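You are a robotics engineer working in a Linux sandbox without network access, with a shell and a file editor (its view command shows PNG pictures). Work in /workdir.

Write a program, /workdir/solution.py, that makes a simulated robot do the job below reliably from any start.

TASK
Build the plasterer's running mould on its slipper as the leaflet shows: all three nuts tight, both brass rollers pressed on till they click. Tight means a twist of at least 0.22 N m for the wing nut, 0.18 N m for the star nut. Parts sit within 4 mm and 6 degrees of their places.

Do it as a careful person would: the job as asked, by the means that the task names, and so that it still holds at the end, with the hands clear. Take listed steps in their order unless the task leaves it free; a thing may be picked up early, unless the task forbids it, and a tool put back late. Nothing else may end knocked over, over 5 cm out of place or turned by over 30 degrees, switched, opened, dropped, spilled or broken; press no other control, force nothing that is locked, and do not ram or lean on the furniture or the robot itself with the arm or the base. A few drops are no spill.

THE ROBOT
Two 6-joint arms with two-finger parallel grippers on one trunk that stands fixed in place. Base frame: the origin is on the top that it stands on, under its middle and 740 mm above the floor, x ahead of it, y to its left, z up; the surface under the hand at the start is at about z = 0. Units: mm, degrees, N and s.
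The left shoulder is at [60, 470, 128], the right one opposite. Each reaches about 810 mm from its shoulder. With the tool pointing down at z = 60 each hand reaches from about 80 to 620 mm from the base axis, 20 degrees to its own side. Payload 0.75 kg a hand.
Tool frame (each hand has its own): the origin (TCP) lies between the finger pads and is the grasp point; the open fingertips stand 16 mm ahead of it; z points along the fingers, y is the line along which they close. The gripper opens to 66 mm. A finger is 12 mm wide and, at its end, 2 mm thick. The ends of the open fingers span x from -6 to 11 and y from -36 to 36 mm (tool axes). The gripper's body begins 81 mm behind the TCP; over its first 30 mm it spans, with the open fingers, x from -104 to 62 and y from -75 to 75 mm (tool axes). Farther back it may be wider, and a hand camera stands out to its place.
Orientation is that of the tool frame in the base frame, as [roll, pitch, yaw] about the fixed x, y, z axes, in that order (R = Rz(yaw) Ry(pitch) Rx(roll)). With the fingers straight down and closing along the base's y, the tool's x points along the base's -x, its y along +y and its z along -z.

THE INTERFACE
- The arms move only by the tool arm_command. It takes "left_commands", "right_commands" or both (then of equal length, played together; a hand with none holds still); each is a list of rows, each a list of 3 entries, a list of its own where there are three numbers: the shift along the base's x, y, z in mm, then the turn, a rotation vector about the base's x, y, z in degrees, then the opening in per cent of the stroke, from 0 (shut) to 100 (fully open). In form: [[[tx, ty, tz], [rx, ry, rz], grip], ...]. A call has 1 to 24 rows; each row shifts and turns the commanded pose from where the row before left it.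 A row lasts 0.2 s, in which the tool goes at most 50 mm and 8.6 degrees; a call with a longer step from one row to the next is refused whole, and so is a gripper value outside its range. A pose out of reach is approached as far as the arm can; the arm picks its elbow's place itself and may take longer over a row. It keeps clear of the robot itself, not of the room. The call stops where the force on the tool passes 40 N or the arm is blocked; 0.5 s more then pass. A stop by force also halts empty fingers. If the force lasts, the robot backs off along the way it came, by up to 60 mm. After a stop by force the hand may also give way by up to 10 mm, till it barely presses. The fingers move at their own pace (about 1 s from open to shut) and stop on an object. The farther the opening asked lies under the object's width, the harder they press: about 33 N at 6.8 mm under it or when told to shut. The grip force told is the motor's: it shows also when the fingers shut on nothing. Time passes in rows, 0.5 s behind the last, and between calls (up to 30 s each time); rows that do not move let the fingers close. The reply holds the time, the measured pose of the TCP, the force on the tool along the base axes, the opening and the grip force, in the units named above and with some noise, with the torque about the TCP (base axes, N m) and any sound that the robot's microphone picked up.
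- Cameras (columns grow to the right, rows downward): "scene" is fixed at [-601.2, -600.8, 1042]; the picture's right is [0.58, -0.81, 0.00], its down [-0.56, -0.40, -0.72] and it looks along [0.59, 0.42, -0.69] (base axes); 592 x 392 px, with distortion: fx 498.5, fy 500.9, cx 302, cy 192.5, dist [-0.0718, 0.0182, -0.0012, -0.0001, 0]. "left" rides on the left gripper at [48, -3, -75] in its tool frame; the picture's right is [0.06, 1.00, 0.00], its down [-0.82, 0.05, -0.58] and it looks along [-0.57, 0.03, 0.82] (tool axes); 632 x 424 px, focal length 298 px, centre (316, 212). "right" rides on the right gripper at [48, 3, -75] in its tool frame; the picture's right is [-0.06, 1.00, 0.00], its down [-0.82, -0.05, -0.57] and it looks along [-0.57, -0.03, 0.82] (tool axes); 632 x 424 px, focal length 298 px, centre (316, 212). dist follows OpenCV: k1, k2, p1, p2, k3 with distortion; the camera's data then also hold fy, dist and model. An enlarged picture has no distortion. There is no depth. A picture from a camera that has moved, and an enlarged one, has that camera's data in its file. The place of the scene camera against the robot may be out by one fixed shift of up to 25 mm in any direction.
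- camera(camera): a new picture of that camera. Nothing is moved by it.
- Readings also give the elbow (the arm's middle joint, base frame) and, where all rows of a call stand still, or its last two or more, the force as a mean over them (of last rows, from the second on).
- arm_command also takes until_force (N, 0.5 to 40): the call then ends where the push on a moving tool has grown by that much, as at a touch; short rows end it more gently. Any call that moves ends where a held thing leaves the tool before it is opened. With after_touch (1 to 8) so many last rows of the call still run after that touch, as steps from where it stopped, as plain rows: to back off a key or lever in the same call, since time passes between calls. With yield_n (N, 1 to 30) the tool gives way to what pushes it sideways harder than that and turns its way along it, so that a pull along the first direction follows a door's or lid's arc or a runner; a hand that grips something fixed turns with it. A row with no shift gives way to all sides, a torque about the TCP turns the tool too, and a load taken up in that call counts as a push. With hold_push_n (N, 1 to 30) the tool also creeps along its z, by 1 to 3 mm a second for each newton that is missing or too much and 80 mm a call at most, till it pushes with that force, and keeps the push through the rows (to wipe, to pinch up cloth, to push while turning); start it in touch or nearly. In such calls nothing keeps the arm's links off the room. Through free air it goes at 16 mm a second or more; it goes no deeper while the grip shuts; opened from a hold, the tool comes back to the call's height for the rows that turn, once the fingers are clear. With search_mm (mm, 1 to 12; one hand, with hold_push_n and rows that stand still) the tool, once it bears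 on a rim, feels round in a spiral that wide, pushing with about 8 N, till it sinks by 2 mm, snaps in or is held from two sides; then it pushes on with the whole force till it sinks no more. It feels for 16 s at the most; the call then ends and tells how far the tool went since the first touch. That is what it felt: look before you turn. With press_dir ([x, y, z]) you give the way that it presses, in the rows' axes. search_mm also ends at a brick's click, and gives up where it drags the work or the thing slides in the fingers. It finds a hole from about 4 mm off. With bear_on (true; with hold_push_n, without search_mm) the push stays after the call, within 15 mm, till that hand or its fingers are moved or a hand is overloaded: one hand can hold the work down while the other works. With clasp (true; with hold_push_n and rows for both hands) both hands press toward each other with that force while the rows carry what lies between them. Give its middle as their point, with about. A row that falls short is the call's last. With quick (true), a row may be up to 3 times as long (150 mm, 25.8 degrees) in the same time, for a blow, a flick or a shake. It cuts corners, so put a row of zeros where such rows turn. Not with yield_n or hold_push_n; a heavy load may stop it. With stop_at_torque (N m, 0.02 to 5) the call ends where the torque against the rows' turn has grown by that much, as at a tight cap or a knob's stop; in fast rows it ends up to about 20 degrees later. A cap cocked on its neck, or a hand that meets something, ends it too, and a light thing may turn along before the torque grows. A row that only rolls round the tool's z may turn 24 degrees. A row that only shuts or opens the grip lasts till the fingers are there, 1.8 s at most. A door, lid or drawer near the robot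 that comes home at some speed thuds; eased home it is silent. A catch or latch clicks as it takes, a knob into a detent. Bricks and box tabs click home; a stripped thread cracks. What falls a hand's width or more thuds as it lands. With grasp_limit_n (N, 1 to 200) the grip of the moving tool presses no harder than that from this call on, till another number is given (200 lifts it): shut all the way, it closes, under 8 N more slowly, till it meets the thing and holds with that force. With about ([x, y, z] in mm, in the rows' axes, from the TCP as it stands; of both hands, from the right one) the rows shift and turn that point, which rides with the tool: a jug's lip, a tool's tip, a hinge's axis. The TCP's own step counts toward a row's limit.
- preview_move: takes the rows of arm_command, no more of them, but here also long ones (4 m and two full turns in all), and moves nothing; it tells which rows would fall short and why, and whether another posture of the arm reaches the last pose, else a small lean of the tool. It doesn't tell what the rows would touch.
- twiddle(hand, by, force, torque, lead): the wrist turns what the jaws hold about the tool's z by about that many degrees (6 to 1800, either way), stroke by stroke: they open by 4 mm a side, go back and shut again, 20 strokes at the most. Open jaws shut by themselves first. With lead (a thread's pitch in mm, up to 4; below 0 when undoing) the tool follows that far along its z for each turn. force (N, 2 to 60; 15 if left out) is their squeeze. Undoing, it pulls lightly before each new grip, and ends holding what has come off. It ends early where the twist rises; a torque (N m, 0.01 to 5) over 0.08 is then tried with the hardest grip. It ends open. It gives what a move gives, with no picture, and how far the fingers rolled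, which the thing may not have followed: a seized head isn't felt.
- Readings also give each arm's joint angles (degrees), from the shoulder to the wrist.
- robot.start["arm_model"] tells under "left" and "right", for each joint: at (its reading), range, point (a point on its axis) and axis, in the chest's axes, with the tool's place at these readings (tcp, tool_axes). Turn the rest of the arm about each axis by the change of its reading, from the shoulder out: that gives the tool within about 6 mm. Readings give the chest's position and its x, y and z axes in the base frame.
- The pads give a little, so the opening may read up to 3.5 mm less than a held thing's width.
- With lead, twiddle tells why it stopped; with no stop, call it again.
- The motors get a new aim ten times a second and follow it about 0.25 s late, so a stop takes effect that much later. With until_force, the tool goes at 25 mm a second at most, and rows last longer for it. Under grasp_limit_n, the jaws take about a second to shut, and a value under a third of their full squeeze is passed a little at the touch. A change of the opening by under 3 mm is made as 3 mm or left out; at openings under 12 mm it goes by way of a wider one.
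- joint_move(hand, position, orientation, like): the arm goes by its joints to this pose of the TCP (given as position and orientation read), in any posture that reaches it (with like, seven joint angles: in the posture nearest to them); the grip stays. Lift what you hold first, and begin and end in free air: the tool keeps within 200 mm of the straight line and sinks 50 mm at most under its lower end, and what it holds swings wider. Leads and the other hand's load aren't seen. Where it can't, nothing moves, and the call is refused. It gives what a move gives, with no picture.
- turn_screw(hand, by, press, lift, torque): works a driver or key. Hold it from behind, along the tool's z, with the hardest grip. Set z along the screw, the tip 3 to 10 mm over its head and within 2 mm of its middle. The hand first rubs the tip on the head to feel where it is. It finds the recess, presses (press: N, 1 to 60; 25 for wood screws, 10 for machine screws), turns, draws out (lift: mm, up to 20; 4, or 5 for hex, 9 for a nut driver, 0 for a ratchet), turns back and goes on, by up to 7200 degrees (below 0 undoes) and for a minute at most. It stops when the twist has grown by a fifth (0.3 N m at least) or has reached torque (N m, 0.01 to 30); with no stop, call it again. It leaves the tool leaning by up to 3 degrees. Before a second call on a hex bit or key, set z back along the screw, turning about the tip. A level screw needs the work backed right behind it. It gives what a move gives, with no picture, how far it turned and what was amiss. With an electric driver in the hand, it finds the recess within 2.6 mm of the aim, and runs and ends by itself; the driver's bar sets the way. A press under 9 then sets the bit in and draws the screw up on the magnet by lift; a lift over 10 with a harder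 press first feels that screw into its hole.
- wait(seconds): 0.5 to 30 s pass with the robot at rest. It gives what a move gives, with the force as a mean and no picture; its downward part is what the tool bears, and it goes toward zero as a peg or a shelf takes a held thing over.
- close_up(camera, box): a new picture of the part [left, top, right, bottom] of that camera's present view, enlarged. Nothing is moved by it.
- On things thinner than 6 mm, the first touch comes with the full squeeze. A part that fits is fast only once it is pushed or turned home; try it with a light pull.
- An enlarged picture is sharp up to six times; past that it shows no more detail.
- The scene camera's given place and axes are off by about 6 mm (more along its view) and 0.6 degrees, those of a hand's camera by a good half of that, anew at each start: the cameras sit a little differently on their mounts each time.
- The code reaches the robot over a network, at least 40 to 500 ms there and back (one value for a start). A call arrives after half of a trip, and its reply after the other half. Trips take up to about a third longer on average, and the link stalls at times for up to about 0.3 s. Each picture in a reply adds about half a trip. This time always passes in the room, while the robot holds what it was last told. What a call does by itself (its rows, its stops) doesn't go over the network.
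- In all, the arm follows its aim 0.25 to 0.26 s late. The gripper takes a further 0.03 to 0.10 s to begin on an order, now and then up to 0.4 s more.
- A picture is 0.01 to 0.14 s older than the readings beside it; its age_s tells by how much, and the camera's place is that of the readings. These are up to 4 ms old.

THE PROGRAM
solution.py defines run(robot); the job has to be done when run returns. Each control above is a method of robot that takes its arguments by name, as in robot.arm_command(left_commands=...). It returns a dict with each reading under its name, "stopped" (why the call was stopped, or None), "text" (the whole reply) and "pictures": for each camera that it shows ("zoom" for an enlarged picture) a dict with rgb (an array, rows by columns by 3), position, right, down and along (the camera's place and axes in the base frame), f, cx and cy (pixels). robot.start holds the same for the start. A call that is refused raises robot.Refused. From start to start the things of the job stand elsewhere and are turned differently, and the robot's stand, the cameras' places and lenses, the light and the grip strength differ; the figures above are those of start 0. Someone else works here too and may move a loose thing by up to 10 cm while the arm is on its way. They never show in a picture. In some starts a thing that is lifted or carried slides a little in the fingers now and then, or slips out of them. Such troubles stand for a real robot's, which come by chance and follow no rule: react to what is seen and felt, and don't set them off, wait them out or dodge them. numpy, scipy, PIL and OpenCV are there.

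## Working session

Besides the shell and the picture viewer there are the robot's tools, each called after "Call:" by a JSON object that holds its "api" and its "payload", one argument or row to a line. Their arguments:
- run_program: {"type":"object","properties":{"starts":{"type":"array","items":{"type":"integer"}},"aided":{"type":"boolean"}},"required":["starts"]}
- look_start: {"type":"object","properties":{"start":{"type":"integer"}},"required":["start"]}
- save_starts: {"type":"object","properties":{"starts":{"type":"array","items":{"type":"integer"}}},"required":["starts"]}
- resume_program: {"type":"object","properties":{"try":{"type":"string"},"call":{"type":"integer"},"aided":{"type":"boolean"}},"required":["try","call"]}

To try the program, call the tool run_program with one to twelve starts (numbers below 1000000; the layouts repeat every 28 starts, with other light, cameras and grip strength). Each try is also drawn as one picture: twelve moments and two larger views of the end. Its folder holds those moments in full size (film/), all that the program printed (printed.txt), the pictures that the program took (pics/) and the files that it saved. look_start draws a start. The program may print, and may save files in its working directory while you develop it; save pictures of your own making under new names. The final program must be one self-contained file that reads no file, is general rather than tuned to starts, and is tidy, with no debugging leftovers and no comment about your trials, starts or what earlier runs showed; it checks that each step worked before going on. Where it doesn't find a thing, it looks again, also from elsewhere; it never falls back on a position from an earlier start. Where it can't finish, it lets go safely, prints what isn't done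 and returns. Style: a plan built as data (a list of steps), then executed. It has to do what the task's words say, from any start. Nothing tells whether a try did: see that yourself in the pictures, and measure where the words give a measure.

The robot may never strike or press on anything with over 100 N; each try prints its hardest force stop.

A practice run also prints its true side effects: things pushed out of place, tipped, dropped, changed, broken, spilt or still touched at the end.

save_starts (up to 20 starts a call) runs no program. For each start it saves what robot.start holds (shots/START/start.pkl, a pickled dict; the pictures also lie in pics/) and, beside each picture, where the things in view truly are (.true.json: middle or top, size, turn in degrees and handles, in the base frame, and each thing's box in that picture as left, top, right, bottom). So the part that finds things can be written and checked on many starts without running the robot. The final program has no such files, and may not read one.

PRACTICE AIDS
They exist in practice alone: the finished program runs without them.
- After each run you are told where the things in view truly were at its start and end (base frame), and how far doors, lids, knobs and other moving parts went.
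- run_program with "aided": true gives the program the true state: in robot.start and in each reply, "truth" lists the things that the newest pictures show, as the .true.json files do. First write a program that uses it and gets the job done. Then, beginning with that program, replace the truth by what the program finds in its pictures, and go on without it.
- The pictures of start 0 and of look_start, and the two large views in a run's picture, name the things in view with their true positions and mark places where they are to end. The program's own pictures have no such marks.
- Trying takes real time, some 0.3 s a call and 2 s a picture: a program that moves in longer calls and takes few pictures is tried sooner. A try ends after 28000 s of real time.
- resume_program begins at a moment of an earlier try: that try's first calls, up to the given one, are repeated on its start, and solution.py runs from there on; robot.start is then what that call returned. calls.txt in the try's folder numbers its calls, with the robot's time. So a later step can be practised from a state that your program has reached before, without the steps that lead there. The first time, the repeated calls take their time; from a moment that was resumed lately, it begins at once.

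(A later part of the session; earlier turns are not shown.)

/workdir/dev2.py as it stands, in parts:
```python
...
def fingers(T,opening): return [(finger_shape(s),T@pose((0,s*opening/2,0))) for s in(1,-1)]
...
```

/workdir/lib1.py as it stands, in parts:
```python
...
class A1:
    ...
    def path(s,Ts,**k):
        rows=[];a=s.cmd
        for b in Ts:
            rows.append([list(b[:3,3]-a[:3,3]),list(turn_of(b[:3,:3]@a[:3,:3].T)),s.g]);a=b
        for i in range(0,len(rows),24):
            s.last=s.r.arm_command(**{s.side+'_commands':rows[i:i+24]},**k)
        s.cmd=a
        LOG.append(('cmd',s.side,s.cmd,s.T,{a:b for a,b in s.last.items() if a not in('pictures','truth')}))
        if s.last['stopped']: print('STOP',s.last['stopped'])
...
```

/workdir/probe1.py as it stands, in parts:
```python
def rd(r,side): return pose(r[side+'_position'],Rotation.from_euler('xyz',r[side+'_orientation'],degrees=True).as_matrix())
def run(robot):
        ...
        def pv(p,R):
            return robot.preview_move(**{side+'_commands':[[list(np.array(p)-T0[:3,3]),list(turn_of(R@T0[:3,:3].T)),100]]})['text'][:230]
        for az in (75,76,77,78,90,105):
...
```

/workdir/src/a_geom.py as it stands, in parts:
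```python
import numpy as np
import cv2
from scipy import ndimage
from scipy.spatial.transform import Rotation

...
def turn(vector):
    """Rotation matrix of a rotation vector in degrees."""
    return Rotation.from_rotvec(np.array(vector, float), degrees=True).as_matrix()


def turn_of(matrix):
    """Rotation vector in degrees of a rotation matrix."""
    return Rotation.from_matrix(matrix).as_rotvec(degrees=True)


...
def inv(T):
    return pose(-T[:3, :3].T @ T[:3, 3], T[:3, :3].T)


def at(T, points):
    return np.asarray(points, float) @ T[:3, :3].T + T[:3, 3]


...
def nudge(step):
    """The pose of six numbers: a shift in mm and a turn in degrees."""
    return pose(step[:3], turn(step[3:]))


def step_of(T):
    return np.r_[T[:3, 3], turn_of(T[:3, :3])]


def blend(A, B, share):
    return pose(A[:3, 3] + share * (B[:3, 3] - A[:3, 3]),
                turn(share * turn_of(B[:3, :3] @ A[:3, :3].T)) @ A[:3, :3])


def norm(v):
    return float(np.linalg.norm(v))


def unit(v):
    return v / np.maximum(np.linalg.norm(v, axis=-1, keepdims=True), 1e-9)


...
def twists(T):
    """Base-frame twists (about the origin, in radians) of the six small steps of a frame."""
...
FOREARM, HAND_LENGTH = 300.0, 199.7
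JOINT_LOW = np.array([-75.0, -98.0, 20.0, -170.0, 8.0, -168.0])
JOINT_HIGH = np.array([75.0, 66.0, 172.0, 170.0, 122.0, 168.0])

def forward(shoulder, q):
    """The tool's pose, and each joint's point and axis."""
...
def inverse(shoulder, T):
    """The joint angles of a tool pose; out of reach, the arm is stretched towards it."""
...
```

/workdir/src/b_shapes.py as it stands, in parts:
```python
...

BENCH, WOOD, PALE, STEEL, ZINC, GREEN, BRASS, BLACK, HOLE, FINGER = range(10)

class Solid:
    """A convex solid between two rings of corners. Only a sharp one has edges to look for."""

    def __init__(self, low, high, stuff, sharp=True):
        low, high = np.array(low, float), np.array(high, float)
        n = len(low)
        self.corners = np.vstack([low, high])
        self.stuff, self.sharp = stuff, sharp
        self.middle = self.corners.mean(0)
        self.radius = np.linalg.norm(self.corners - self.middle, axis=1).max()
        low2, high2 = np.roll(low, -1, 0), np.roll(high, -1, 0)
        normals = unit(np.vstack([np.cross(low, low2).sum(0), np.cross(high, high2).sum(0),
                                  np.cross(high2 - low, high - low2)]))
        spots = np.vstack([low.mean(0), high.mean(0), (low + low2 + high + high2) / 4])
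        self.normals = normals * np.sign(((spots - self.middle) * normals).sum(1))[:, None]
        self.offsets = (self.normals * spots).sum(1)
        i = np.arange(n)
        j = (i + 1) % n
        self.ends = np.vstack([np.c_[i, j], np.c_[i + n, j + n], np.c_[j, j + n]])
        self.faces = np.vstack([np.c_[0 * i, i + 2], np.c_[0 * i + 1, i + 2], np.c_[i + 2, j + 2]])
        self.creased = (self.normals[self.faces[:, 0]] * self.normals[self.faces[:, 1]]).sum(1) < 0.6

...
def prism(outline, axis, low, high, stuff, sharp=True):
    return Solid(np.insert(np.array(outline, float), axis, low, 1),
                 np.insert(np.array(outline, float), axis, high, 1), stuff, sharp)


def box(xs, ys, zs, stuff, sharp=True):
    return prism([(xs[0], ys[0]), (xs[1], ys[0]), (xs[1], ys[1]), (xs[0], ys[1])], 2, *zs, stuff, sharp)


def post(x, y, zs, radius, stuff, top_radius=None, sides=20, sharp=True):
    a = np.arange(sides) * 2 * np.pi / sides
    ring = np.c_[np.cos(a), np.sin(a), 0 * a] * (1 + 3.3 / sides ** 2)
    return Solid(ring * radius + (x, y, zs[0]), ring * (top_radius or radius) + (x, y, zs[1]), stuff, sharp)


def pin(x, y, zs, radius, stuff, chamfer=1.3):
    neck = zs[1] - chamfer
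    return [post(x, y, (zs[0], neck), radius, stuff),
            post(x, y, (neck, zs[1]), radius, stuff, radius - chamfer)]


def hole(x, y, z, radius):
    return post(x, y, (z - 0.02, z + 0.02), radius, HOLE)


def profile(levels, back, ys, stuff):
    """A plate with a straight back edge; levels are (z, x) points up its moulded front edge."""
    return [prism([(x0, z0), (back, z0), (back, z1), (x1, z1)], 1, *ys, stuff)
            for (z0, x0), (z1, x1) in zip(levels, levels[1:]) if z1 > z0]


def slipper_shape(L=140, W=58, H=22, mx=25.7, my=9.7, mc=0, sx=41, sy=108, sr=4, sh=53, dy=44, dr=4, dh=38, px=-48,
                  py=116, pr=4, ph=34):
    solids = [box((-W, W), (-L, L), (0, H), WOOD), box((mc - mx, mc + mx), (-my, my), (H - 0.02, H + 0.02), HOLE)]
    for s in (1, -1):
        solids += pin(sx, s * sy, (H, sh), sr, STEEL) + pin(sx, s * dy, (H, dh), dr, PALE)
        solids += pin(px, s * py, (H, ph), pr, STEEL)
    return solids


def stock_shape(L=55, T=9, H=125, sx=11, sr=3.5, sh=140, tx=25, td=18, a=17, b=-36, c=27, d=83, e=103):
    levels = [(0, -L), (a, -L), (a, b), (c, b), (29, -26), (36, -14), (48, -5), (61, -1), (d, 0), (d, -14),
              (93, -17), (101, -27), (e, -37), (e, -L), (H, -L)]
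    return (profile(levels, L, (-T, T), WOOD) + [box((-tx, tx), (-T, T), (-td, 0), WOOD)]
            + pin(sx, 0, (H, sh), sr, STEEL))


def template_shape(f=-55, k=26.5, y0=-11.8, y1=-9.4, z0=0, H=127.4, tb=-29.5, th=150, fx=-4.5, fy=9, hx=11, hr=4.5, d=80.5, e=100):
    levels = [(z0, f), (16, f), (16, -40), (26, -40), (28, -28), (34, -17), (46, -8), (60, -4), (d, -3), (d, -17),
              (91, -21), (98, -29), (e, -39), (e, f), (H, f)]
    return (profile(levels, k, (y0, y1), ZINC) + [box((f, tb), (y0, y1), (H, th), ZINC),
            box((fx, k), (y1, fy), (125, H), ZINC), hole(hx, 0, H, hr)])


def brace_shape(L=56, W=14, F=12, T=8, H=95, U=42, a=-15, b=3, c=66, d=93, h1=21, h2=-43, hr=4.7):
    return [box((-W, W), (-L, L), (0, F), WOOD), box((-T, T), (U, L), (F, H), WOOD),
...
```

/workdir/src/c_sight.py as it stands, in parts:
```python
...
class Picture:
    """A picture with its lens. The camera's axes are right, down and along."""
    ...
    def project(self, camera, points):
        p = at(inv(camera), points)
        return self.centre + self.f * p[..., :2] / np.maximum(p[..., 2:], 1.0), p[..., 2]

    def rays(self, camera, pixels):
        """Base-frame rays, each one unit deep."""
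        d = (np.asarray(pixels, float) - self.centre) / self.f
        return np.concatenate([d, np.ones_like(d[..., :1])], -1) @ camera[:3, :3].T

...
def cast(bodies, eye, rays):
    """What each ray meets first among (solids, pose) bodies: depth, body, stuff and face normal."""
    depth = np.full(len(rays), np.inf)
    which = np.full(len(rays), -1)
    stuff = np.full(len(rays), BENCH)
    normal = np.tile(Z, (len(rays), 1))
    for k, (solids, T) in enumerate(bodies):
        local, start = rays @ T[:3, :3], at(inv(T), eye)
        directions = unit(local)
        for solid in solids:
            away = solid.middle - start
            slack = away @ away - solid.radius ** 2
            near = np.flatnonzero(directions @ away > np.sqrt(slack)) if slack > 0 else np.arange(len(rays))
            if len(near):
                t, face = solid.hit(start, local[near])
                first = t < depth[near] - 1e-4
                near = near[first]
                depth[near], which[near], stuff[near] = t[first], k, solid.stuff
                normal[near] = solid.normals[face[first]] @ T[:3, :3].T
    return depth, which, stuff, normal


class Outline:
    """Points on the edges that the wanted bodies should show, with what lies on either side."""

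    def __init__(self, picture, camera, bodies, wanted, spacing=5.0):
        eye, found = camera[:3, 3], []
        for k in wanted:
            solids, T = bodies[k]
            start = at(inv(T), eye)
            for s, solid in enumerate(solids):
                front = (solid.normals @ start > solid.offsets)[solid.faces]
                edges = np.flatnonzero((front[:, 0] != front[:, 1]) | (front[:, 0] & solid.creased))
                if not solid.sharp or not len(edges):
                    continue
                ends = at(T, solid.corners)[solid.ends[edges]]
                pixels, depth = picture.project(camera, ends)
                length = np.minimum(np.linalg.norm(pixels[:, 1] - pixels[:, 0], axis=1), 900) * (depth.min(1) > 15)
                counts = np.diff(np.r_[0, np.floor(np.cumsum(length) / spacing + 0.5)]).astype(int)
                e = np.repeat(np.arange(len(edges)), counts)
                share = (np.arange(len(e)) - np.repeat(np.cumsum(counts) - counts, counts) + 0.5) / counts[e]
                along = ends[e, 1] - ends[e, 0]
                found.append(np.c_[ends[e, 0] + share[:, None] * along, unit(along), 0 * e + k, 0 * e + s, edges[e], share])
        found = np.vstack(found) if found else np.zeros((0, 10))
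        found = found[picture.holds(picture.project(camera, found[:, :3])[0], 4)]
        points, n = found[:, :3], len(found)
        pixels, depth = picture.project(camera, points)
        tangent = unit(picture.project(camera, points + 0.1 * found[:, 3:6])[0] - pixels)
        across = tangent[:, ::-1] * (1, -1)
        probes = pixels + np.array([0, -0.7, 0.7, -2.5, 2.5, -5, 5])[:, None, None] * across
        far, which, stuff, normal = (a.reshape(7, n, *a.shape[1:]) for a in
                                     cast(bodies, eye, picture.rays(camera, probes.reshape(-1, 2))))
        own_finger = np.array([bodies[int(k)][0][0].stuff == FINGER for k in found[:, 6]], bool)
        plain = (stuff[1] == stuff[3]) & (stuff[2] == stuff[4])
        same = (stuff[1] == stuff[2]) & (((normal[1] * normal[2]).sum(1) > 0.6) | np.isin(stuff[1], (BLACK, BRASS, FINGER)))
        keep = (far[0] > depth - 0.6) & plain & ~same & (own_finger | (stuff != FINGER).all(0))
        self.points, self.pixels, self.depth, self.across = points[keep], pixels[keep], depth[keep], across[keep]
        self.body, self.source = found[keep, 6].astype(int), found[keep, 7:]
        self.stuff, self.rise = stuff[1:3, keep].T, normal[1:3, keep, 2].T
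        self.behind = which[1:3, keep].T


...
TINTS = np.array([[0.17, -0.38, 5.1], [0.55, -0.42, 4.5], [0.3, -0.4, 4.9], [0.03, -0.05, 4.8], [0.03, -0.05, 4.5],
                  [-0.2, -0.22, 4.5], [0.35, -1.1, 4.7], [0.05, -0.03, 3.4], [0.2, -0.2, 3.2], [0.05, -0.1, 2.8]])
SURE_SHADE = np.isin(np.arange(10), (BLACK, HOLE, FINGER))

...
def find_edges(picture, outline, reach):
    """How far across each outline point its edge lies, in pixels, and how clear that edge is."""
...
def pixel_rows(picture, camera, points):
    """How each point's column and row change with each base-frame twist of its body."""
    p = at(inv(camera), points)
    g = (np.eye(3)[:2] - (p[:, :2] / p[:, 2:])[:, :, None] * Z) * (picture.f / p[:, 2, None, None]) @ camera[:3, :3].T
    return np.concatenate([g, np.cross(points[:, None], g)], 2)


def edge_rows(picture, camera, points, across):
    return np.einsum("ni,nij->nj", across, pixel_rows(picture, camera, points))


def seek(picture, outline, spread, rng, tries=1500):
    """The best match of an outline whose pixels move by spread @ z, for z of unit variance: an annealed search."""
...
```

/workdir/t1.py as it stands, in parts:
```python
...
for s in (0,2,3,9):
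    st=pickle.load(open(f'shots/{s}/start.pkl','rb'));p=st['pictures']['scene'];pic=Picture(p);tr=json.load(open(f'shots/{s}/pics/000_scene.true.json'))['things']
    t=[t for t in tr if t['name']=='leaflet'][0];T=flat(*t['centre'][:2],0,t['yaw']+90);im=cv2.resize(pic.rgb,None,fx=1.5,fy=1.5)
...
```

View /workdir/v/a.png

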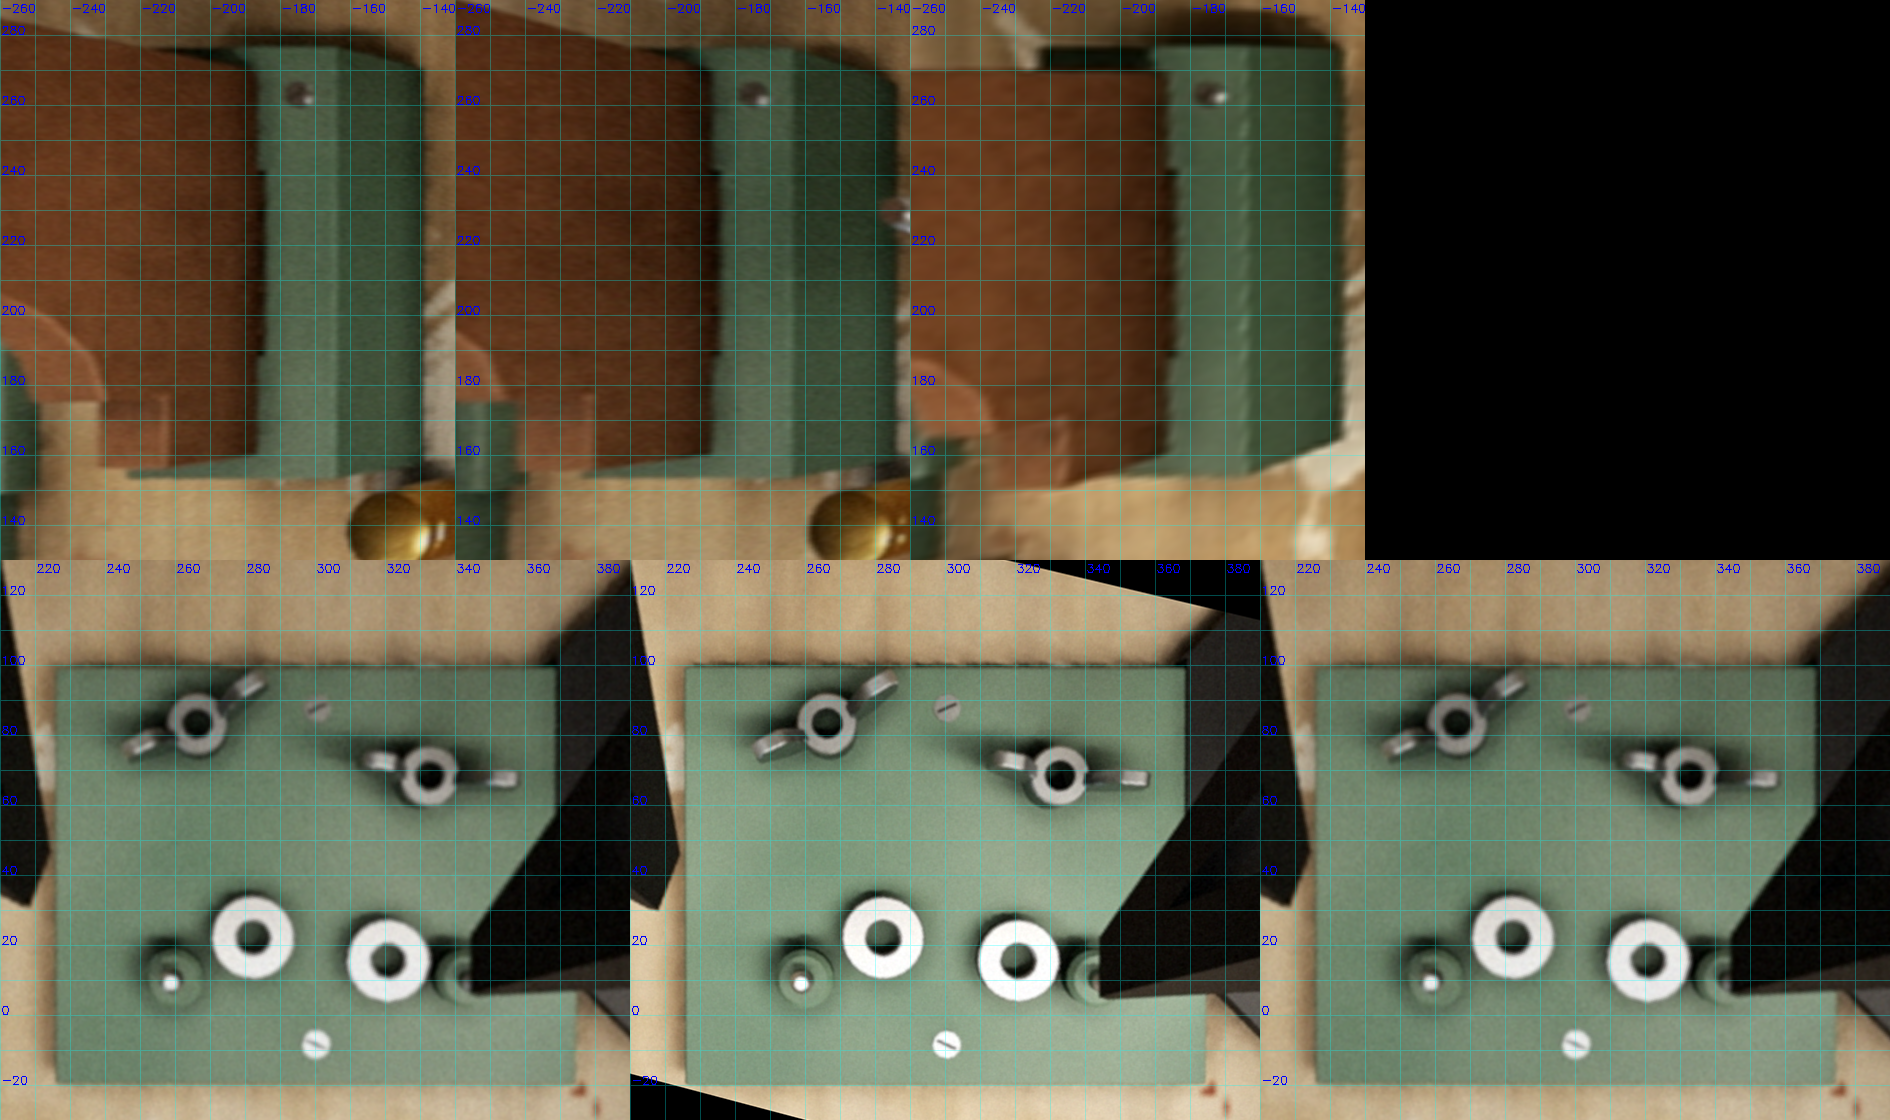

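View /workdir/v/b.png

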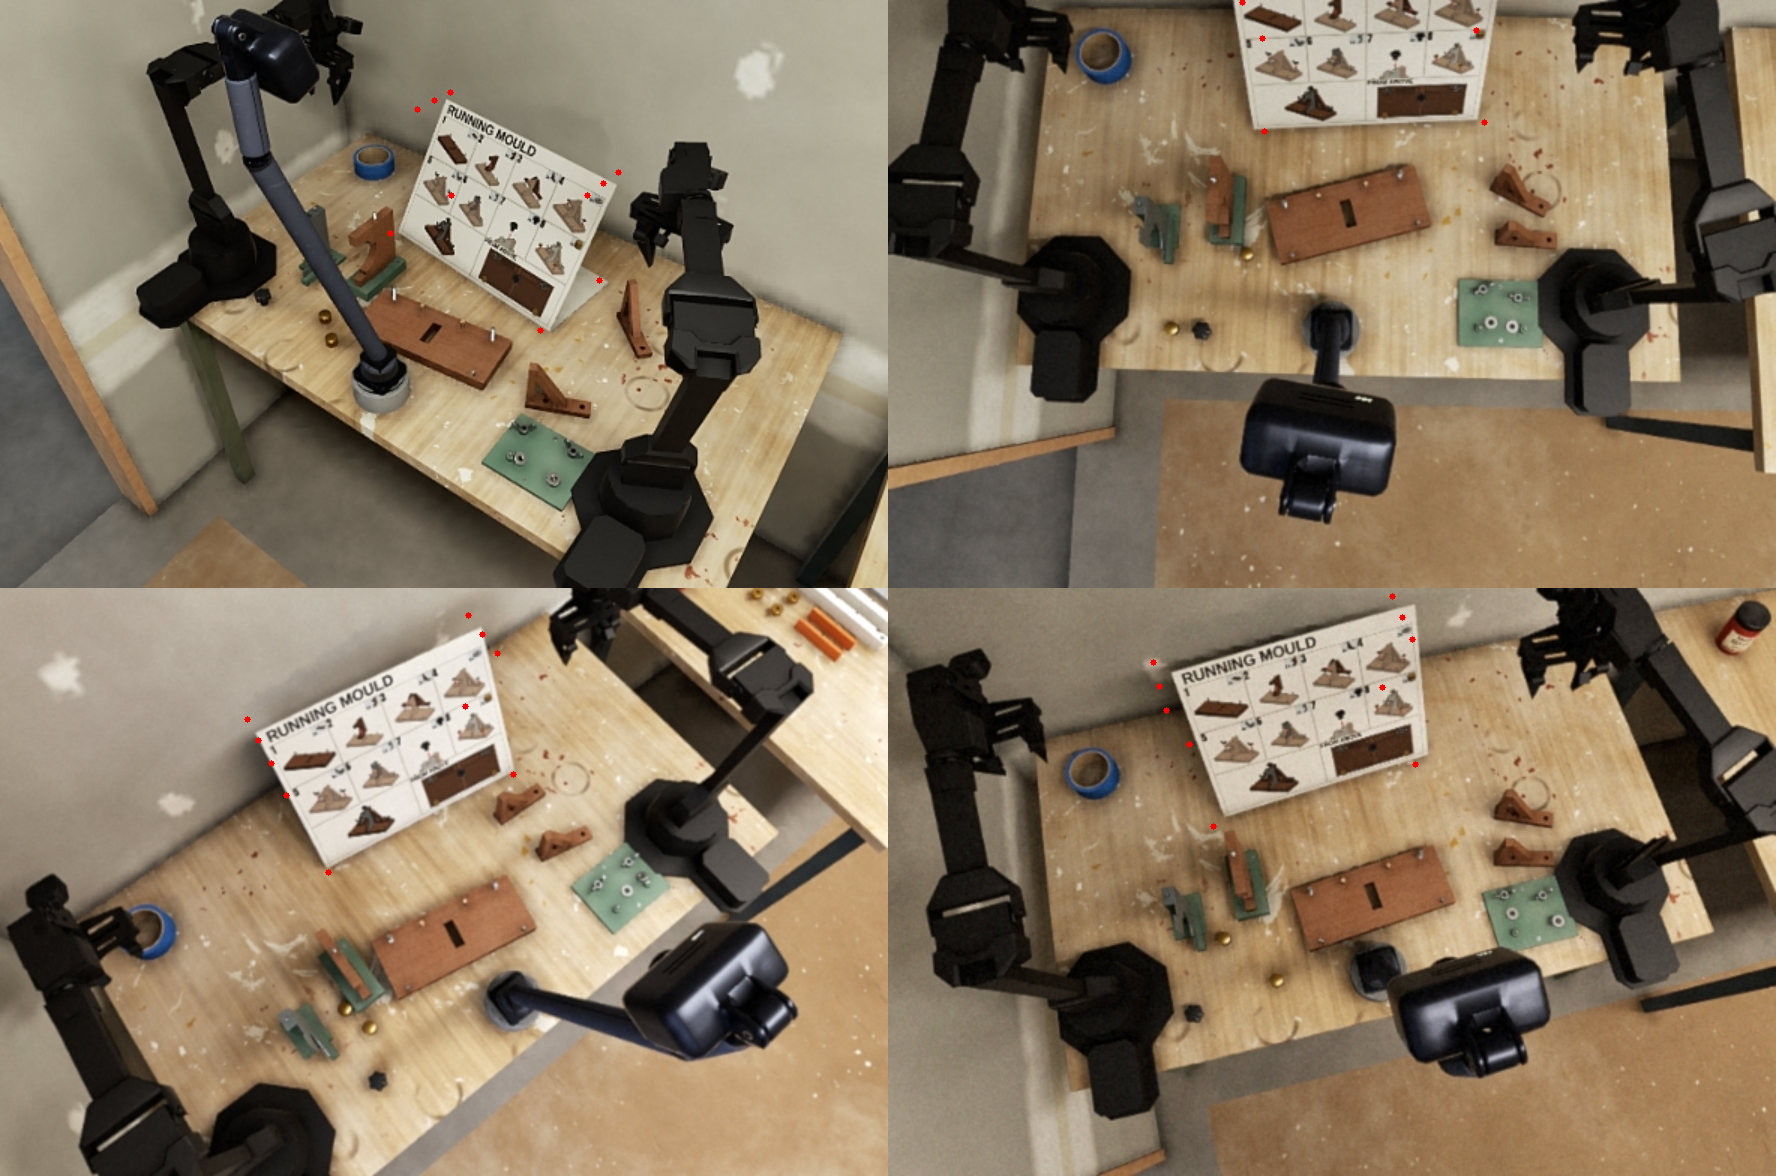

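```bash
cd /workdir && rm -f v1.pkl v2.pkl && mkdir -p old && cp src/*.py old/ && python3 - <<'E'
import re
s=open('src/a_geom.py').read()
s=s.replace('''    return Rotation.from_rotvec(np.array(vector, float), degrees=True).as_matrix()''','''    return cv2.Rodrigues(np.radians(np.array(vector, float)))[0]''')
s=s.replace('''from scipy import ndimage\n''','''from scipy.linalg import block_diag\n''')
s=s.replace("JOINT_LOW = np.array([-75.0, -98.0, 20.0, -170.0, 8.0, -168.0])\nJOINT_HIGH = np.array([75.0, 66.0, 172.0, 170.0, 122.0, 168.0])","JOINT_LOW = np.array([-76.4, -98.0, 20.0, -170.0, 8.0, -171.0])\nJOINT_HIGH = np.array([76.4, 66.0, 174.0, 170.0, 123.0, 171.0])")
open('src/a_geom.py','w').write(s)
s=open('src/b_shapes.py').read()
s=s.replace('''BENCH, WOOD, PALE, STEEL, ZINC, GREEN, BRASS, BLACK, HOLE, FINGER = range(10)''','''BENCH, WOOD, PALE, STEEL, ZINC, GREEN, BRASS, BLACK, HOLE, ROBOT, PAPER = range(11)
BLUNT, SHARP, LIDS = range(3)''')
s=s.replace('''Only a sharp one has edges to look for."""''','''It shows no edges, all, or only those of its lids."""''')
s=s.replace('sharp=True','sharp=SHARP')
i=s.index('def pin(');
s=s[:i]+'''def pin(x, y, zs, radius, stuff, chamfer=1.3):
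    neck = zs[1] - chamfer
    return [post(x, y, (zs[0], neck), radius, stuff, sharp=BLUNT),
            post(x, y, (neck, zs[1]), radius, stuff, radius - chamfer, sharp=LIDS)]


def hole(x, y, z, radius):
    return post(x, y, (z - 0.02, z + 0.02), radius, HOLE, sharp=LIDS)


def profile(levels, back, ys, stuff):
    """A plate with a straight back edge; levels are (z, x) points up its moulded front edge."""
    return [prism([(x0, z0), (back, z0), (back, z1), (x1, z1)], 1, *ys, stuff)
            for (z0, x0), (z1, x1) in zip(levels, levels[1:]) if z1 > z0]


def slipper_shape(L=140, W=58, H=22, mx=25.4, my=9.4, mc=0, sx=42, sy=107, sr=4, sh=53, dy=43.8, dr=4, dh=38, px=-50,
                  py=115, pr=4, ph=34.5):
    solids = [box((-W, W), (-L, L), (0, H), WOOD), box((mc - mx, mc + mx), (-my, my), (H - 0.02, H + 0.02), HOLE, LIDS)]
    for s in (1, -1):
        solids += pin(sx, s * sy, (H, sh), sr, STEEL) + pin(sx, s * dy, (H, dh), dr, PALE)
        solids += pin(px, s * py, (H, ph), pr, STEEL)
    return solids


def stock_shape(L=55, T=9, H=124.5, sx=12, sr=3.5, sh=140, tx=25, td=18, a=17.2, b=-36, c=27.5, d=82.3, e=102.3):
    levels = [(0, -L), (a, -L), (a, b), (c, b), (29, -26), (36, -14), (48, -5), (61, -1), (d, 0), (d, -14),
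              (93, -17), (101, -27), (e, -37), (e, -L), (H, -L)]
    return (profile(levels, L, (-T, T), WOOD) + [box((-tx, tx), (-T, T), (-td, 0), WOOD)]
            + pin(sx, 0, (H, sh), sr, STEEL))


def template_shape(f=-55, k=26, y0=-12, y1=-9.5, z0=0, H=126, tb=-30, th=149, fx=-4, fy=9, hx=12, hr=4, d=79.7, e=99.5,
                   ft=2.5):
    levels = [(z0, f), (16, f), (16, -40), (26, -40), (28, -28), (34, -17), (46, -8), (60, -4), (d, -3), (d, -17),
              (91, -21), (98, -29), (e, -39), (e, f), (H, f)]
    return (profile(levels, k, (y0, y1), ZINC) + [box((f, tb), (y0, y1), (H, th), ZINC),
            box((fx, k), (y1, fy), (H - ft, H), ZINC), hole(hx, 0, H, hr)])


def brace_shape(L=56, W=14, F=11.6, T=7.9, H=95, U=42.5, a=-15.6, b=3.6, c=68, d=94.9, h1=22.1, h2=-41.1, hr=4.5):
    return [box((-W, W), (-L, L), (0, F), WOOD), box((-T, T), (U, L), (F, H), WOOD),
            prism([(a, F), (b, F), (U, c), (U, d)], 0, -T, T, WOOD), hole(0, h1, F, hr), hole(0, h2, F, hr)]


def washer_shape(r=10.5, h=5, hr=4.8):
    return [post(0, 0, (0, h), r, STEEL, sides=24, sharp=LIDS), hole(0, 0, h, hr), hole(0, 0, 0, hr)]


def wing_shape(r=7.5, h=10.5, hr=4.2, t=1.8, w=20.6, top=22.5, a=13, b=18.5, c=19, d=14, e=9, f=3):
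    outline = np.array([(6.5, f), (12, f + 1.5), (18, e), (w, d), (w, c), (b, top), (a, top - .6), (6.5, h)])
    return [post(0, 0, (0, h), r, STEEL, sharp=LIDS), hole(0, 0, h, hr)] + [
        prism(outline * (s, 1), 0, -t, t, STEEL) for s in (1, -1)]


def star_shape(r=7.5, h=17, top=27.5, c=11.5, l=5.5, core=13.9):
    lobes = [post(c * np.cos(a), c * np.sin(a), (h, top), l, BLACK, sides=14) for a in np.radians(np.arange(0, 360, 60))]
    return lobes + [post(0, 0, (0, h), r, BLACK), post(0, 0, (h, top), core, BLACK)]


def roller_shape(r=12, h=15.5, top=18, tr=5):
    return [post(0, 0, (0, h), r, BRASS, sides=28), post(0, 0, (h, top), r, BRASS, tr, sides=28)]


def tray_shape(W=60, L=75, H=8, px=-28, py=40, pr=7.5, ph=18, qr=3, qh=24):
    solids = [box((-W, W), (-L, L), (0, H), GREEN)]
    for s in (1, -1):
        solids += [post(px, s * py, (H, ph), pr, GREEN, sharp=BLUNT)] + pin(px, s * py, (ph, qh), qr, STEEL)
    return solids


def socket_shape(L=62, W=31.5, H=22):
    return [box((-L, L), (-W, W), (0, H), GREEN)]


def hanger_shape(x0=-27, x1=49, y0=-21, y1=37, H=8, a=-60, b=32.6, c=-22, d=-6, e=12.5, f=-4, g=26, w=9):
    return [box((x0, x1), (y0, y1), (0, H), GREEN), box((a, b), (c, d), (0, e), GREEN),
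            box((f, g), (-w, w), (H, 137.5), GREEN)] + pin(12, 0, (137.5, 147), 2.7, STEEL)


def leaflet_shape():
    return [prism([(-96, 0), (-93, 0), (60, 263), (57, 265)], 1, -210, 210, PAPER),
            prism([(-93, 0), (96, 0), (60, 263)], 1, -205, 205, PAPER, BLUNT)]


def trunk_shape():
    solids = [post(0, 0, (0, 80), 48, ROBOT, sides=12, sharp=BLUNT), post(-8, 0, (80, 700), 28, ROBOT, sides=8, sharp=BLUNT)]
    for y in (470, -470):
        solids += [post(60, y, (0, 14), 104, ROBOT, sides=8, sharp=BLUNT),
                   post(60, y, (14, 150), 58, ROBOT, sides=12, sharp=BLUNT),
                   box((-125, 0), (y - 45, y + 45), (0, 75), ROBOT, BLUNT)]
    return solids


def finger_shape(opening):
    """Both fingers in the tool's frame."""
    solids = []
    for side in (1, -1):
        rings = [[(x, side * (opening / 2 + y), z) for x, y in ((x0, y0), (x1, y0), (x1, y1), (x0, y1))]
                 for x0, x1, y0, y1, z in ((-1.84, 8.15, 0, 1.37, 15.5), (-20.2, 18.35, 5.1, 23.5, -35),
                                           (-24, 27, 4, 27, -43), (-28, 30, 4, 28, -58), (-22, 22, 4, 24, -78))]
        solids += [Solid(a, b, ROBOT, BLUNT if k else SHARP) for k, (a, b) in enumerate(zip(rings, rings[1:]))]
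    return solids


HAND = [box((-30, 30), (-75, 75), (-104, -78), ROBOT, BLUNT), box((28, 63), (-18, 18), (-100, -66), ROBOT, BLUNT),
        prism([(-30, -112), (-72, -92), (-104, -104), (-98, -142), (-30, -140)], 1, -24, 24, ROBOT, BLUNT),
        box((-30, 30), (-30, 30), (-225, -104), ROBOT, BLUNT)]
LINK = [box((-25, 320), (-27, 27), (-27, 27), ROBOT, BLUNT)]


def skin(solids, spacing):
    """Points all over the surfaces of some solids."""
    def divide(a, b):
        return np.linspace(a, b, int(np.linalg.norm(b - a, axis=-1).max() / spacing) + 2)

    points = []
    for solid in solids:
        rings = solid.corners.reshape(2, -1, 3)
        rims = np.concatenate([divide(rings[:, k - 1], rings[:, k])[1:] for k in range(rings.shape[1])])
        middles = rings.mean(1)
        points += [divide(rims[:, 0], rims[:, 1])] + [divide(rims[:, k], 0 * rims[:, k] + middles[k]) for k in (0, 1)]
    points = np.vstack([p.reshape(-1, 3) for p in points])
    return points[np.unique(np.floor(points / (0.5 * spacing)), axis=0, return_index=True)[1]]


def gaps(points, bodies, within):
    """Each point's distance from the nearest of some (solids, pose) bodies, as far as it is within that much."""
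    gap = np.full(len(points), float(within))
    for solids, T in bodies:
        corners = np.vstack([solid.corners for solid in solids])
        local = at(inv(T), points)
        close = np.flatnonzero(((local > corners.min(0) - within) & (local < corners.max(0) + within)).all(1))
        local = local[close]
        for solid in solids if len(close) else ():
            outside = np.maximum(np.maximum(solid.corners.min(0) - local, local - solid.corners.max(0)), 0)
            boxed = np.sqrt((outside ** 2).sum(1))
            near = np.flatnonzero(boxed < within)
            if len(near) and solid.stuff != HOLE:
                planes = (local[near] @ solid.normals.T - solid.offsets).max(1)
                gap[close[near]] = np.minimum(gap[close[near]], np.where(planes > 0, np.maximum(planes, boxed[near]), planes))
    return gap
'''
open('src/b_shapes.py','w').write(s)
s=open('src/c_sight.py').read()
s=s.replace('FINGER','ROBOT')
s=s.replace('''    def __init__(self, picture, camera, bodies, wanted, spacing=5.0):
        eye, found = camera[:3, 3], []
        for k in wanted:
            solids, T = bodies[k]
            start = at(inv(T), eye)
            for s, solid in enumerate(solids):
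                front = (solid.normals @ start > solid.offsets)[solid.faces]
                edges = np.flatnonzero((front[:, 0] != front[:, 1]) | (front[:, 0] & solid.creased))
                if not solid.sharp or not len(edges):
                    continue
                ends = at(T, solid.corners)[solid.ends[edges]]
                pixels, depth = picture.project(camera, ends)
                length = np.minimum(np.linalg.norm(pixels[:, 1] - pixels[:, 0], axis=1), 900) * (depth.min(1) > 15)
                counts = np.diff(np.r_[0, np.floor(np.cumsum(length) / spacing + 0.5)]).astype(int)
                e = np.repeat(np.arange(len(edges)), counts)
                share = (np.arange(len(e)) - np.repeat(np.cumsum(counts) - counts, counts) + 0.5) / counts[e]
                along = ends[e, 1] - ends[e, 0]
                found.append(np.c_[ends[e, 0] + share[:, None] * along, unit(along), 0 * e + k, 0 * e + s, edges[e], share])
        found = np.vstack(found) if found else np.zeros((0, 10))
''','''    def __init__(self, picture, camera, body, others, spacing=4.0):
        eye, found, (solids, T) = camera[:3, 3], [np.zeros((0, 9))], body
        start = at(inv(T), eye)
        for s, solid in enumerate(solids):
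            front = (solid.normals @ start > solid.offsets)[solid.faces]
            shown = (front[:, 0] != front[:, 1]) | (front[:, 0] & solid.creased)
            edges = np.flatnonzero(front[:, 0] & (solid.faces[:, 0] < 2) if solid.sharp == LIDS else shown)
            if solid.sharp == BLUNT or not len(edges):
                continue
            ends = at(T, solid.corners)[solid.ends[edges]]
            pixels, depth = picture.project(camera, ends)
            length = np.minimum(np.linalg.norm(pixels[:, 1] - pixels[:, 0], axis=1), 1500) * (depth.max(1) > 15)
            counts = np.diff(np.r_[0, np.floor(np.cumsum(length) / spacing + 0.5)]).astype(int)
            e = np.repeat(np.arange(len(edges)), counts)
            share = (np.arange(len(e)) - np.repeat(np.cumsum(counts) - counts, counts) + 0.5) / counts[e]
            along = ends[e, 1] - ends[e, 0]
            found.append(np.c_[ends[e, 0] + share[:, None] * along, unit(along), 0 * e + s, edges[e], share])
        found = np.vstack(found)
        found = found[at(inv(camera), found[:, :3])[:, 2] > 15]
''')
s=s.replace('''        far, which, stuff, normal = (a.reshape(7, n, *a.shape[1:]) for a in
                                     cast(bodies, eye, picture.rays(camera, probes.reshape(-1, 2))))
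        own_finger = np.array([bodies[int(k)][0][0].stuff == ROBOT for k in found[:, 6]], bool)
''','''        far, _, stuff, normal = (a.reshape(7, n, *a.shape[1:]) for a in
                                 cast([body] + others, eye, picture.rays(camera, probes.reshape(-1, 2))))
''')
s=s.replace("(own_finger | (stuff != ROBOT).all(0))","((stuff != ROBOT).all(0) | (solids[0].stuff == ROBOT))")
s=s.replace('''        self.body, self.source = found[keep, 6].astype(int), found[keep, 7:]
        self.stuff, self.rise = stuff[1:3, keep].T, normal[1:3, keep, 2].T
        self.behind = which[1:3, keep].T
''','''        self.stuff, self.source = stuff[1:3, keep].T, found[keep, 6:]
''')
s=s.replace('"""Points on the edges that the wanted bodies should show,','"""Points on the edges that a body should show among others,')
s=s.replace("[0.05, -0.1, 2.8]])","[0.05, -0.1, 2.8],\n                  [0.04, -0.1, 5.3]])").replace("np.arange(10)","np.arange(len(TINTS))")
s=s.replace('''        directions = unit(local)
        for solid in solids:''','''        directions = unit(local)
        for solid in solids if len(rays) else ():''')
s+='''

Match = namedtuple("Match", "step weight quality count")


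def match(picture, camera, body, others, spread, rng):
    """Fit a body to a picture's edges, by a step from its pose that has the covariance spread beforehand.
    Gives that step, the information that the edges hold about it, and the share of them that was seen."""
    solids, T = body
    step, root, prior = np.zeros(6), np.linalg.cholesky(spread), np.linalg.inv(spread)

    def outline(spacing):
        return Outline(picture, camera, (solids, T @ nudge(step)), others, spacing)

    edges = outline(6.0)
    if len(edges.points) < 8:
        return None
    scale = picture.f / np.median(edges.depth)
    spacing = np.clip(len(edges.points) / 40, 2.5, 12)
    for share in (1.0, 0.3):
        swing = pixel_rows(picture, camera, edges.points) @ twists(T @ nudge(step)) @ root * share
        if len(swing) >= 8 and np.sqrt((swing ** 2).sum((1, 2)).mean()) > 2.0:
            step = step + share * root @ seek(picture, edges, swing, rng)
            edges = outline(spacing)
    blur = np.hypot(0.45, 0.12 * scale)
    for reach in (7, 5, 4, 3.5):
        edges = outline(spacing)
        if len(edges.points) < 12:
            return None
        offsets, clear = find_edges(picture, edges, int(np.ceil(reach * blur)))
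        rows = edge_rows(picture, camera, edges.points, edges.across) @ twists(T @ nudge(step))
        change = np.zeros(6)
        for width in (0.7 * reach, 0.5 * reach, 0.4 * reach):
            misses = (offsets - rows @ change) / blur
            weights = clear / (1 + (misses / width) ** 2) ** 2 / blur ** 2 * min(1, 40 / len(rows))
            weight = rows.T @ (rows * weights[:, None])
            change = np.linalg.solve(weight + prior, rows.T @ (weights * offsets) - prior @ step)
        step = step + change
    return Match(step, weight, float(((clear > 0.25) & (np.abs(misses) < 2)).mean()), len(rows))
'''
open('src/c_sight.py','w').write(s)
s=open('src/a_geom.py').read()
s=s.replace("import numpy as np\nimport cv2","from collections import namedtuple\n\nimport cv2\nimport numpy as np")
open('src/a_geom.py','w').write(s)
E
cat > src/d_belief.py <<'E'


# ---------------------------------------------------------------- what is known

class Belief:
    """One Gaussian estimate of the arms' errors, the cameras' mounts and the things' poses."""

    def __init__(self):
        self.cov, self.members = np.zeros((0, 0)), []

    def enrol(self, member, spreads):
        self.members.append(member)
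        self.cov = block_diag(self.cov, np.diag(np.square(spreads)))
        return slice(len(self.cov) - len(spreads), len(self.cov))

    def between(self, body, frame):
        """How the unknowns move a body against a frame, as steps in the body's own axes."""
        return np.linalg.solve(twists(body.pose), body.rows() - (0 if frame is None else frame.rows()))

    def spread(self, body, frame, play=(0.12, 0.12, 0.12, 0.06, 0.06, 0.06)):
        rows = self.between(body, frame)
        return rows @ self.cov @ rows.T + np.diag(np.square(play))

    def learn(self, body, frame, spread, step, weight):
        """Take in that the body stands that step off against the frame."""
        lever = self.cov @ self.between(body, frame).T
        change = lever @ np.linalg.solve(spread, step)
        self.cov -= lever @ np.linalg.solve(np.eye(6) + weight @ spread, weight) @ lever.T
        self.cov = (self.cov + self.cov.T) / 2
        for member in self.members:
            member.correct(change[member.slots])


class Body:
    """Solids that rest on the bench (no parent), on another body or in a hand."""

    def __init__(self, belief, name, solids):
        self.belief, self.name, self.solids = belief, name, solids
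        self.parent, self.local, self.known = None, np.eye(4), False
        self.slots = belief.enrol(self, np.zeros(6))

    @property
    def pose(self):
        return self.local if self.parent is None else self.parent.pose @ self.local

    @property
    def shape(self):
        return self.solids, self.pose

    def rows(self):
        rows = np.zeros((6, len(self.belief.cov))) if self.parent is None else self.parent.rows()
        rows[:, self.slots] += twists(self.pose)
        return rows

    def correct(self, step):
        self.local = self.local @ nudge(step)

    def put(self, parent, T, spreads, frame=None):
        """Start afresh from this pose, unsure by the spreads along and about a frame's axes."""
        self.parent, self.known = parent, True
        self.local = T if parent is None else inv(parent.pose) @ T
        self.belief.cov[self.slots] = self.belief.cov[:, self.slots] = 0
        self.loosen(spreads, frame)

    def loosen(self, spreads, frame=None):
        root = np.diag(np.array(spreads, float))
        if frame is not None:
            root = np.linalg.solve(twists(self.pose), twists(frame) @ root)
        self.belief.cov[self.slots, self.slots] += root @ root.T
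E
cat > src/e_arm.py <<'E'


# ---------------------------------------------------------------- an arm

OPEN = 66.1
JOINT_ERROR = (1.0, 1.0, 1.0, 2.5, 2.5, 2.5)
BASE_ERROR = (4.0, 3.0, 1.5)
DRIFT = np.array([0.8, 0.8, 0.8, 0.2, 0.2, 0.2])
MOUNT_ERROR = (3.5, 3.5, 3.5, 0.35, 0.35, 0.35)
HAND_SKIN, LINK_SKIN, FINGER_SKIN = skin(HAND, 14), skin(LINK, 24), skin(finger_shape(0), 7)


def reading(reply, side):
    axes = Rotation.from_euler("xyz", reply[side + "_orientation"], degrees=True).as_matrix()
    return pose(reply[side + "_position"], axes)


class Arm:
    """An arm: where it truly is for its readings, and how to get it somewhere in spite of its friction."""

    def __init__(self, cell, side):
        self.cell, self.side, self.belief = cell, side, cell.belief
        self.sign = 1 if side == "left" else -1
        self.shoulder = np.array([60.0, 470.0 * self.sign, 128.0])
        self.errors = np.zeros(15)
        self.slots = self.belief.enrol(self, np.r_[JOINT_ERROR, BASE_ERROR, DRIFT])
        start = cell.robot.start
        self.read = reading(start, side)
        self.q = inverse(self.shoulder, self.read)
        self.aim, self.sag = self.q.copy(), np.zeros(6)
        self.opening = self.grip = OPEN
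        self.load = None
        self.fingers = Body(self.belief, "fingers", finger_shape(OPEN))
        self.fingers.put(self, self.pose, np.zeros(6))
        self.mount = inv(self.read) @ Picture(start["pictures"][side]).told
        self.camera = Body(self.belief, "camera", [])
        self.camera.put(self, self.pose @ self.mount, MOUNT_ERROR)

    def chain(self, q):
        T, points, axes = forward(self.shoulder + self.errors[6:9], q + self.errors[:6])
        return T @ nudge(self.errors[9:]), points, axes

    @property
    def pose(self):
        return self.chain(self.q)[0]

    def joints(self, T):
        """The readings at which the tool truly has this pose."""
        return inverse(self.shoulder + self.errors[6:9], T @ inv(nudge(self.errors[9:]))) - self.errors[:6]

    def rows(self):
        T, points, axes = self.chain(self.q)
        rows = np.zeros((6, len(self.belief.cov)))
        rows[:, self.slots] = np.c_[np.radians(np.c_[np.cross(points, axes), axes].T), np.eye(6)[:, :3], twists(T)]
        return rows

    def correct(self, step):
        self.errors += step

    def links(self, q):
        """The poses of the tool, the forearm and the upper arm."""
        T, points, axes = self.chain(q)
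        poses = [T]
        for a, b in ((points[2], points[3]), (points[1], points[2])):
            poses.append(pose(a, np.c_[unit(b - a), axes[1], np.cross(unit(b - a), axes[1])]))
        return poses

    def shapes(self):
        tool, forearm, upper = self.links(self.q)
        return [(self.fingers.solids, tool), (HAND, tool), (LINK, forearm), (LINK, upper)]

    def note(self, read, opening=None):
        """Take a new reading. What was learnt of the error near the last pose fades with the way gone."""
        step = step_of(inv(self.read) @ read)
        keep = np.exp(-norm(step[:3]) / 500 - norm(step[3:]) / 150)
        drift = slice(self.slots.stop - 6, self.slots.stop)
        self.errors[9:] *= keep
        self.belief.cov[drift] *= keep
        self.belief.cov[:, drift] *= keep
        self.belief.cov[drift, drift] += np.diag(DRIFT ** 2 * (1 - keep ** 2))
        self.read, self.q = read, inverse(self.shoulder, read)
        if opening is not None and opening != self.opening:
            self.opening, self.fingers.solids = opening, finger_shape(opening)

    def snap(self, box=None):
        robot = self.cell.robot
        reply = robot.camera(camera=self.side) if box is None else robot.close_up(camera=self.side, box=box)
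        picture = Picture(reply["pictures"][self.side if box is None else "zoom"])
        self.note(picture.told @ inv(self.mount))
        return picture

    def send(self, rows, **options):
        """Play (shift, turn) rows at the present grip; gives the last reply."""
        share = float(np.clip(100 * self.grip / OPEN, 0, 100))
        rows = [[[float(v) for v in shift], [float(v) for v in spin], share] for shift, spin in rows]
        for first in range(0, len(rows), 24):
            reply = self.cell.call("arm_command", **{self.side + "_commands": rows[first:first + 24]}, **options)
            if reply["stopped"]:
                break
        if reply["stopped"] or "hold_push_n" in options:
            self.aim = self.q + self.sag
        return reply

    def pause(self, rows=1, **options):
        return self.send([(np.zeros(3), np.zeros(3))] * rows, **options)

    def set_grip(self, width, **options):
        self.grip = width
        return self.pause(**options)

    def play(self):
        """How far each joint trails its aim by friction, in degrees."""
        out = norm(self.read[:2, 3] - self.shoulder[:2])
        return np.array([0.18, 0.15 + 0.0013 * out, 0.38, 0.22, 0.22, 0.13])

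    def follow(self, path, pace=30.0, free=True, **options):
        """Go through joint readings, leading each joint by its friction. Free moves teach the joints' sag."""
        last, aims, way, play = self.q, [self.aim], np.zeros(6), self.play()
        for q in path:
            going = np.abs(q - last) > 0.04
            way = np.where(going, np.sign(q - last), way)
            last = np.where(going, q, last)
            aims.append(np.where(way != 0, q + self.sag + way * play, self.aim))
        poses = [forward(self.shoulder, aims[0])[0]]
        for a, b in zip(aims, aims[1:]):
            count = 1
            while True:
                new = [forward(self.shoulder, a + (b - a) * k / count)[0] for k in range(1, count + 1)]
                steps = np.array([step_of(inv(A) @ B) for A, B in zip(poses[-1:] + new, new)])
                excess = max(np.linalg.norm(steps[:, :3], axis=1).max() / pace, np.linalg.norm(steps[:, 3:], axis=1).max() / 8.3)
                if excess <= 1:
                    break
                count = int(count * excess) + 1
            poses += new
        self.aim = aims[-1]
        reply = self.send([(B[:3, 3] - A[:3, 3], turn_of(B[:3, :3] @ A[:3, :3].T)) for A, B in zip(poses, poses[1:])], **options)
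        if free and not reply["stopped"]:
            self.sag += 0.8 * np.clip(path[-1] - self.q, -3, 3) * (way != 0)
        return reply

    def straight(self, T, spacing=8.0):
        """Joint readings along the straight way to a pose."""
        start = self.pose
        step = step_of(inv(start) @ T)
        count = int(max(norm(step[:3]) / spacing, norm(step[3:]) / 6)) + 1
        return [np.clip(self.joints(blend(start, T, k / count)), JOINT_LOW, JOINT_HIGH) for k in range(1, count + 1)]

    def line(self, T, pace=12.0, **options):
        return self.follow(self.straight(T, 0.8 * pace), pace + 8, **options)

    def settle(self, T, within=0.8, point=(0, 0, 8), tries=6):
        """Ease a point of the tool's frame to where the pose has it; tells whether it got there."""
        for left in range(tries, -1, -1):
            miss = at(T, point) - at(self.pose, point)
            if norm(miss * (1, 1, 0.6)) < within and norm(turn_of(T[:3, :3] @ self.pose[:3, :3].T)) < 0.5 + within:
                return True
            if left:
                self.line(T)
        return False
E
```

```text
(no output)
```

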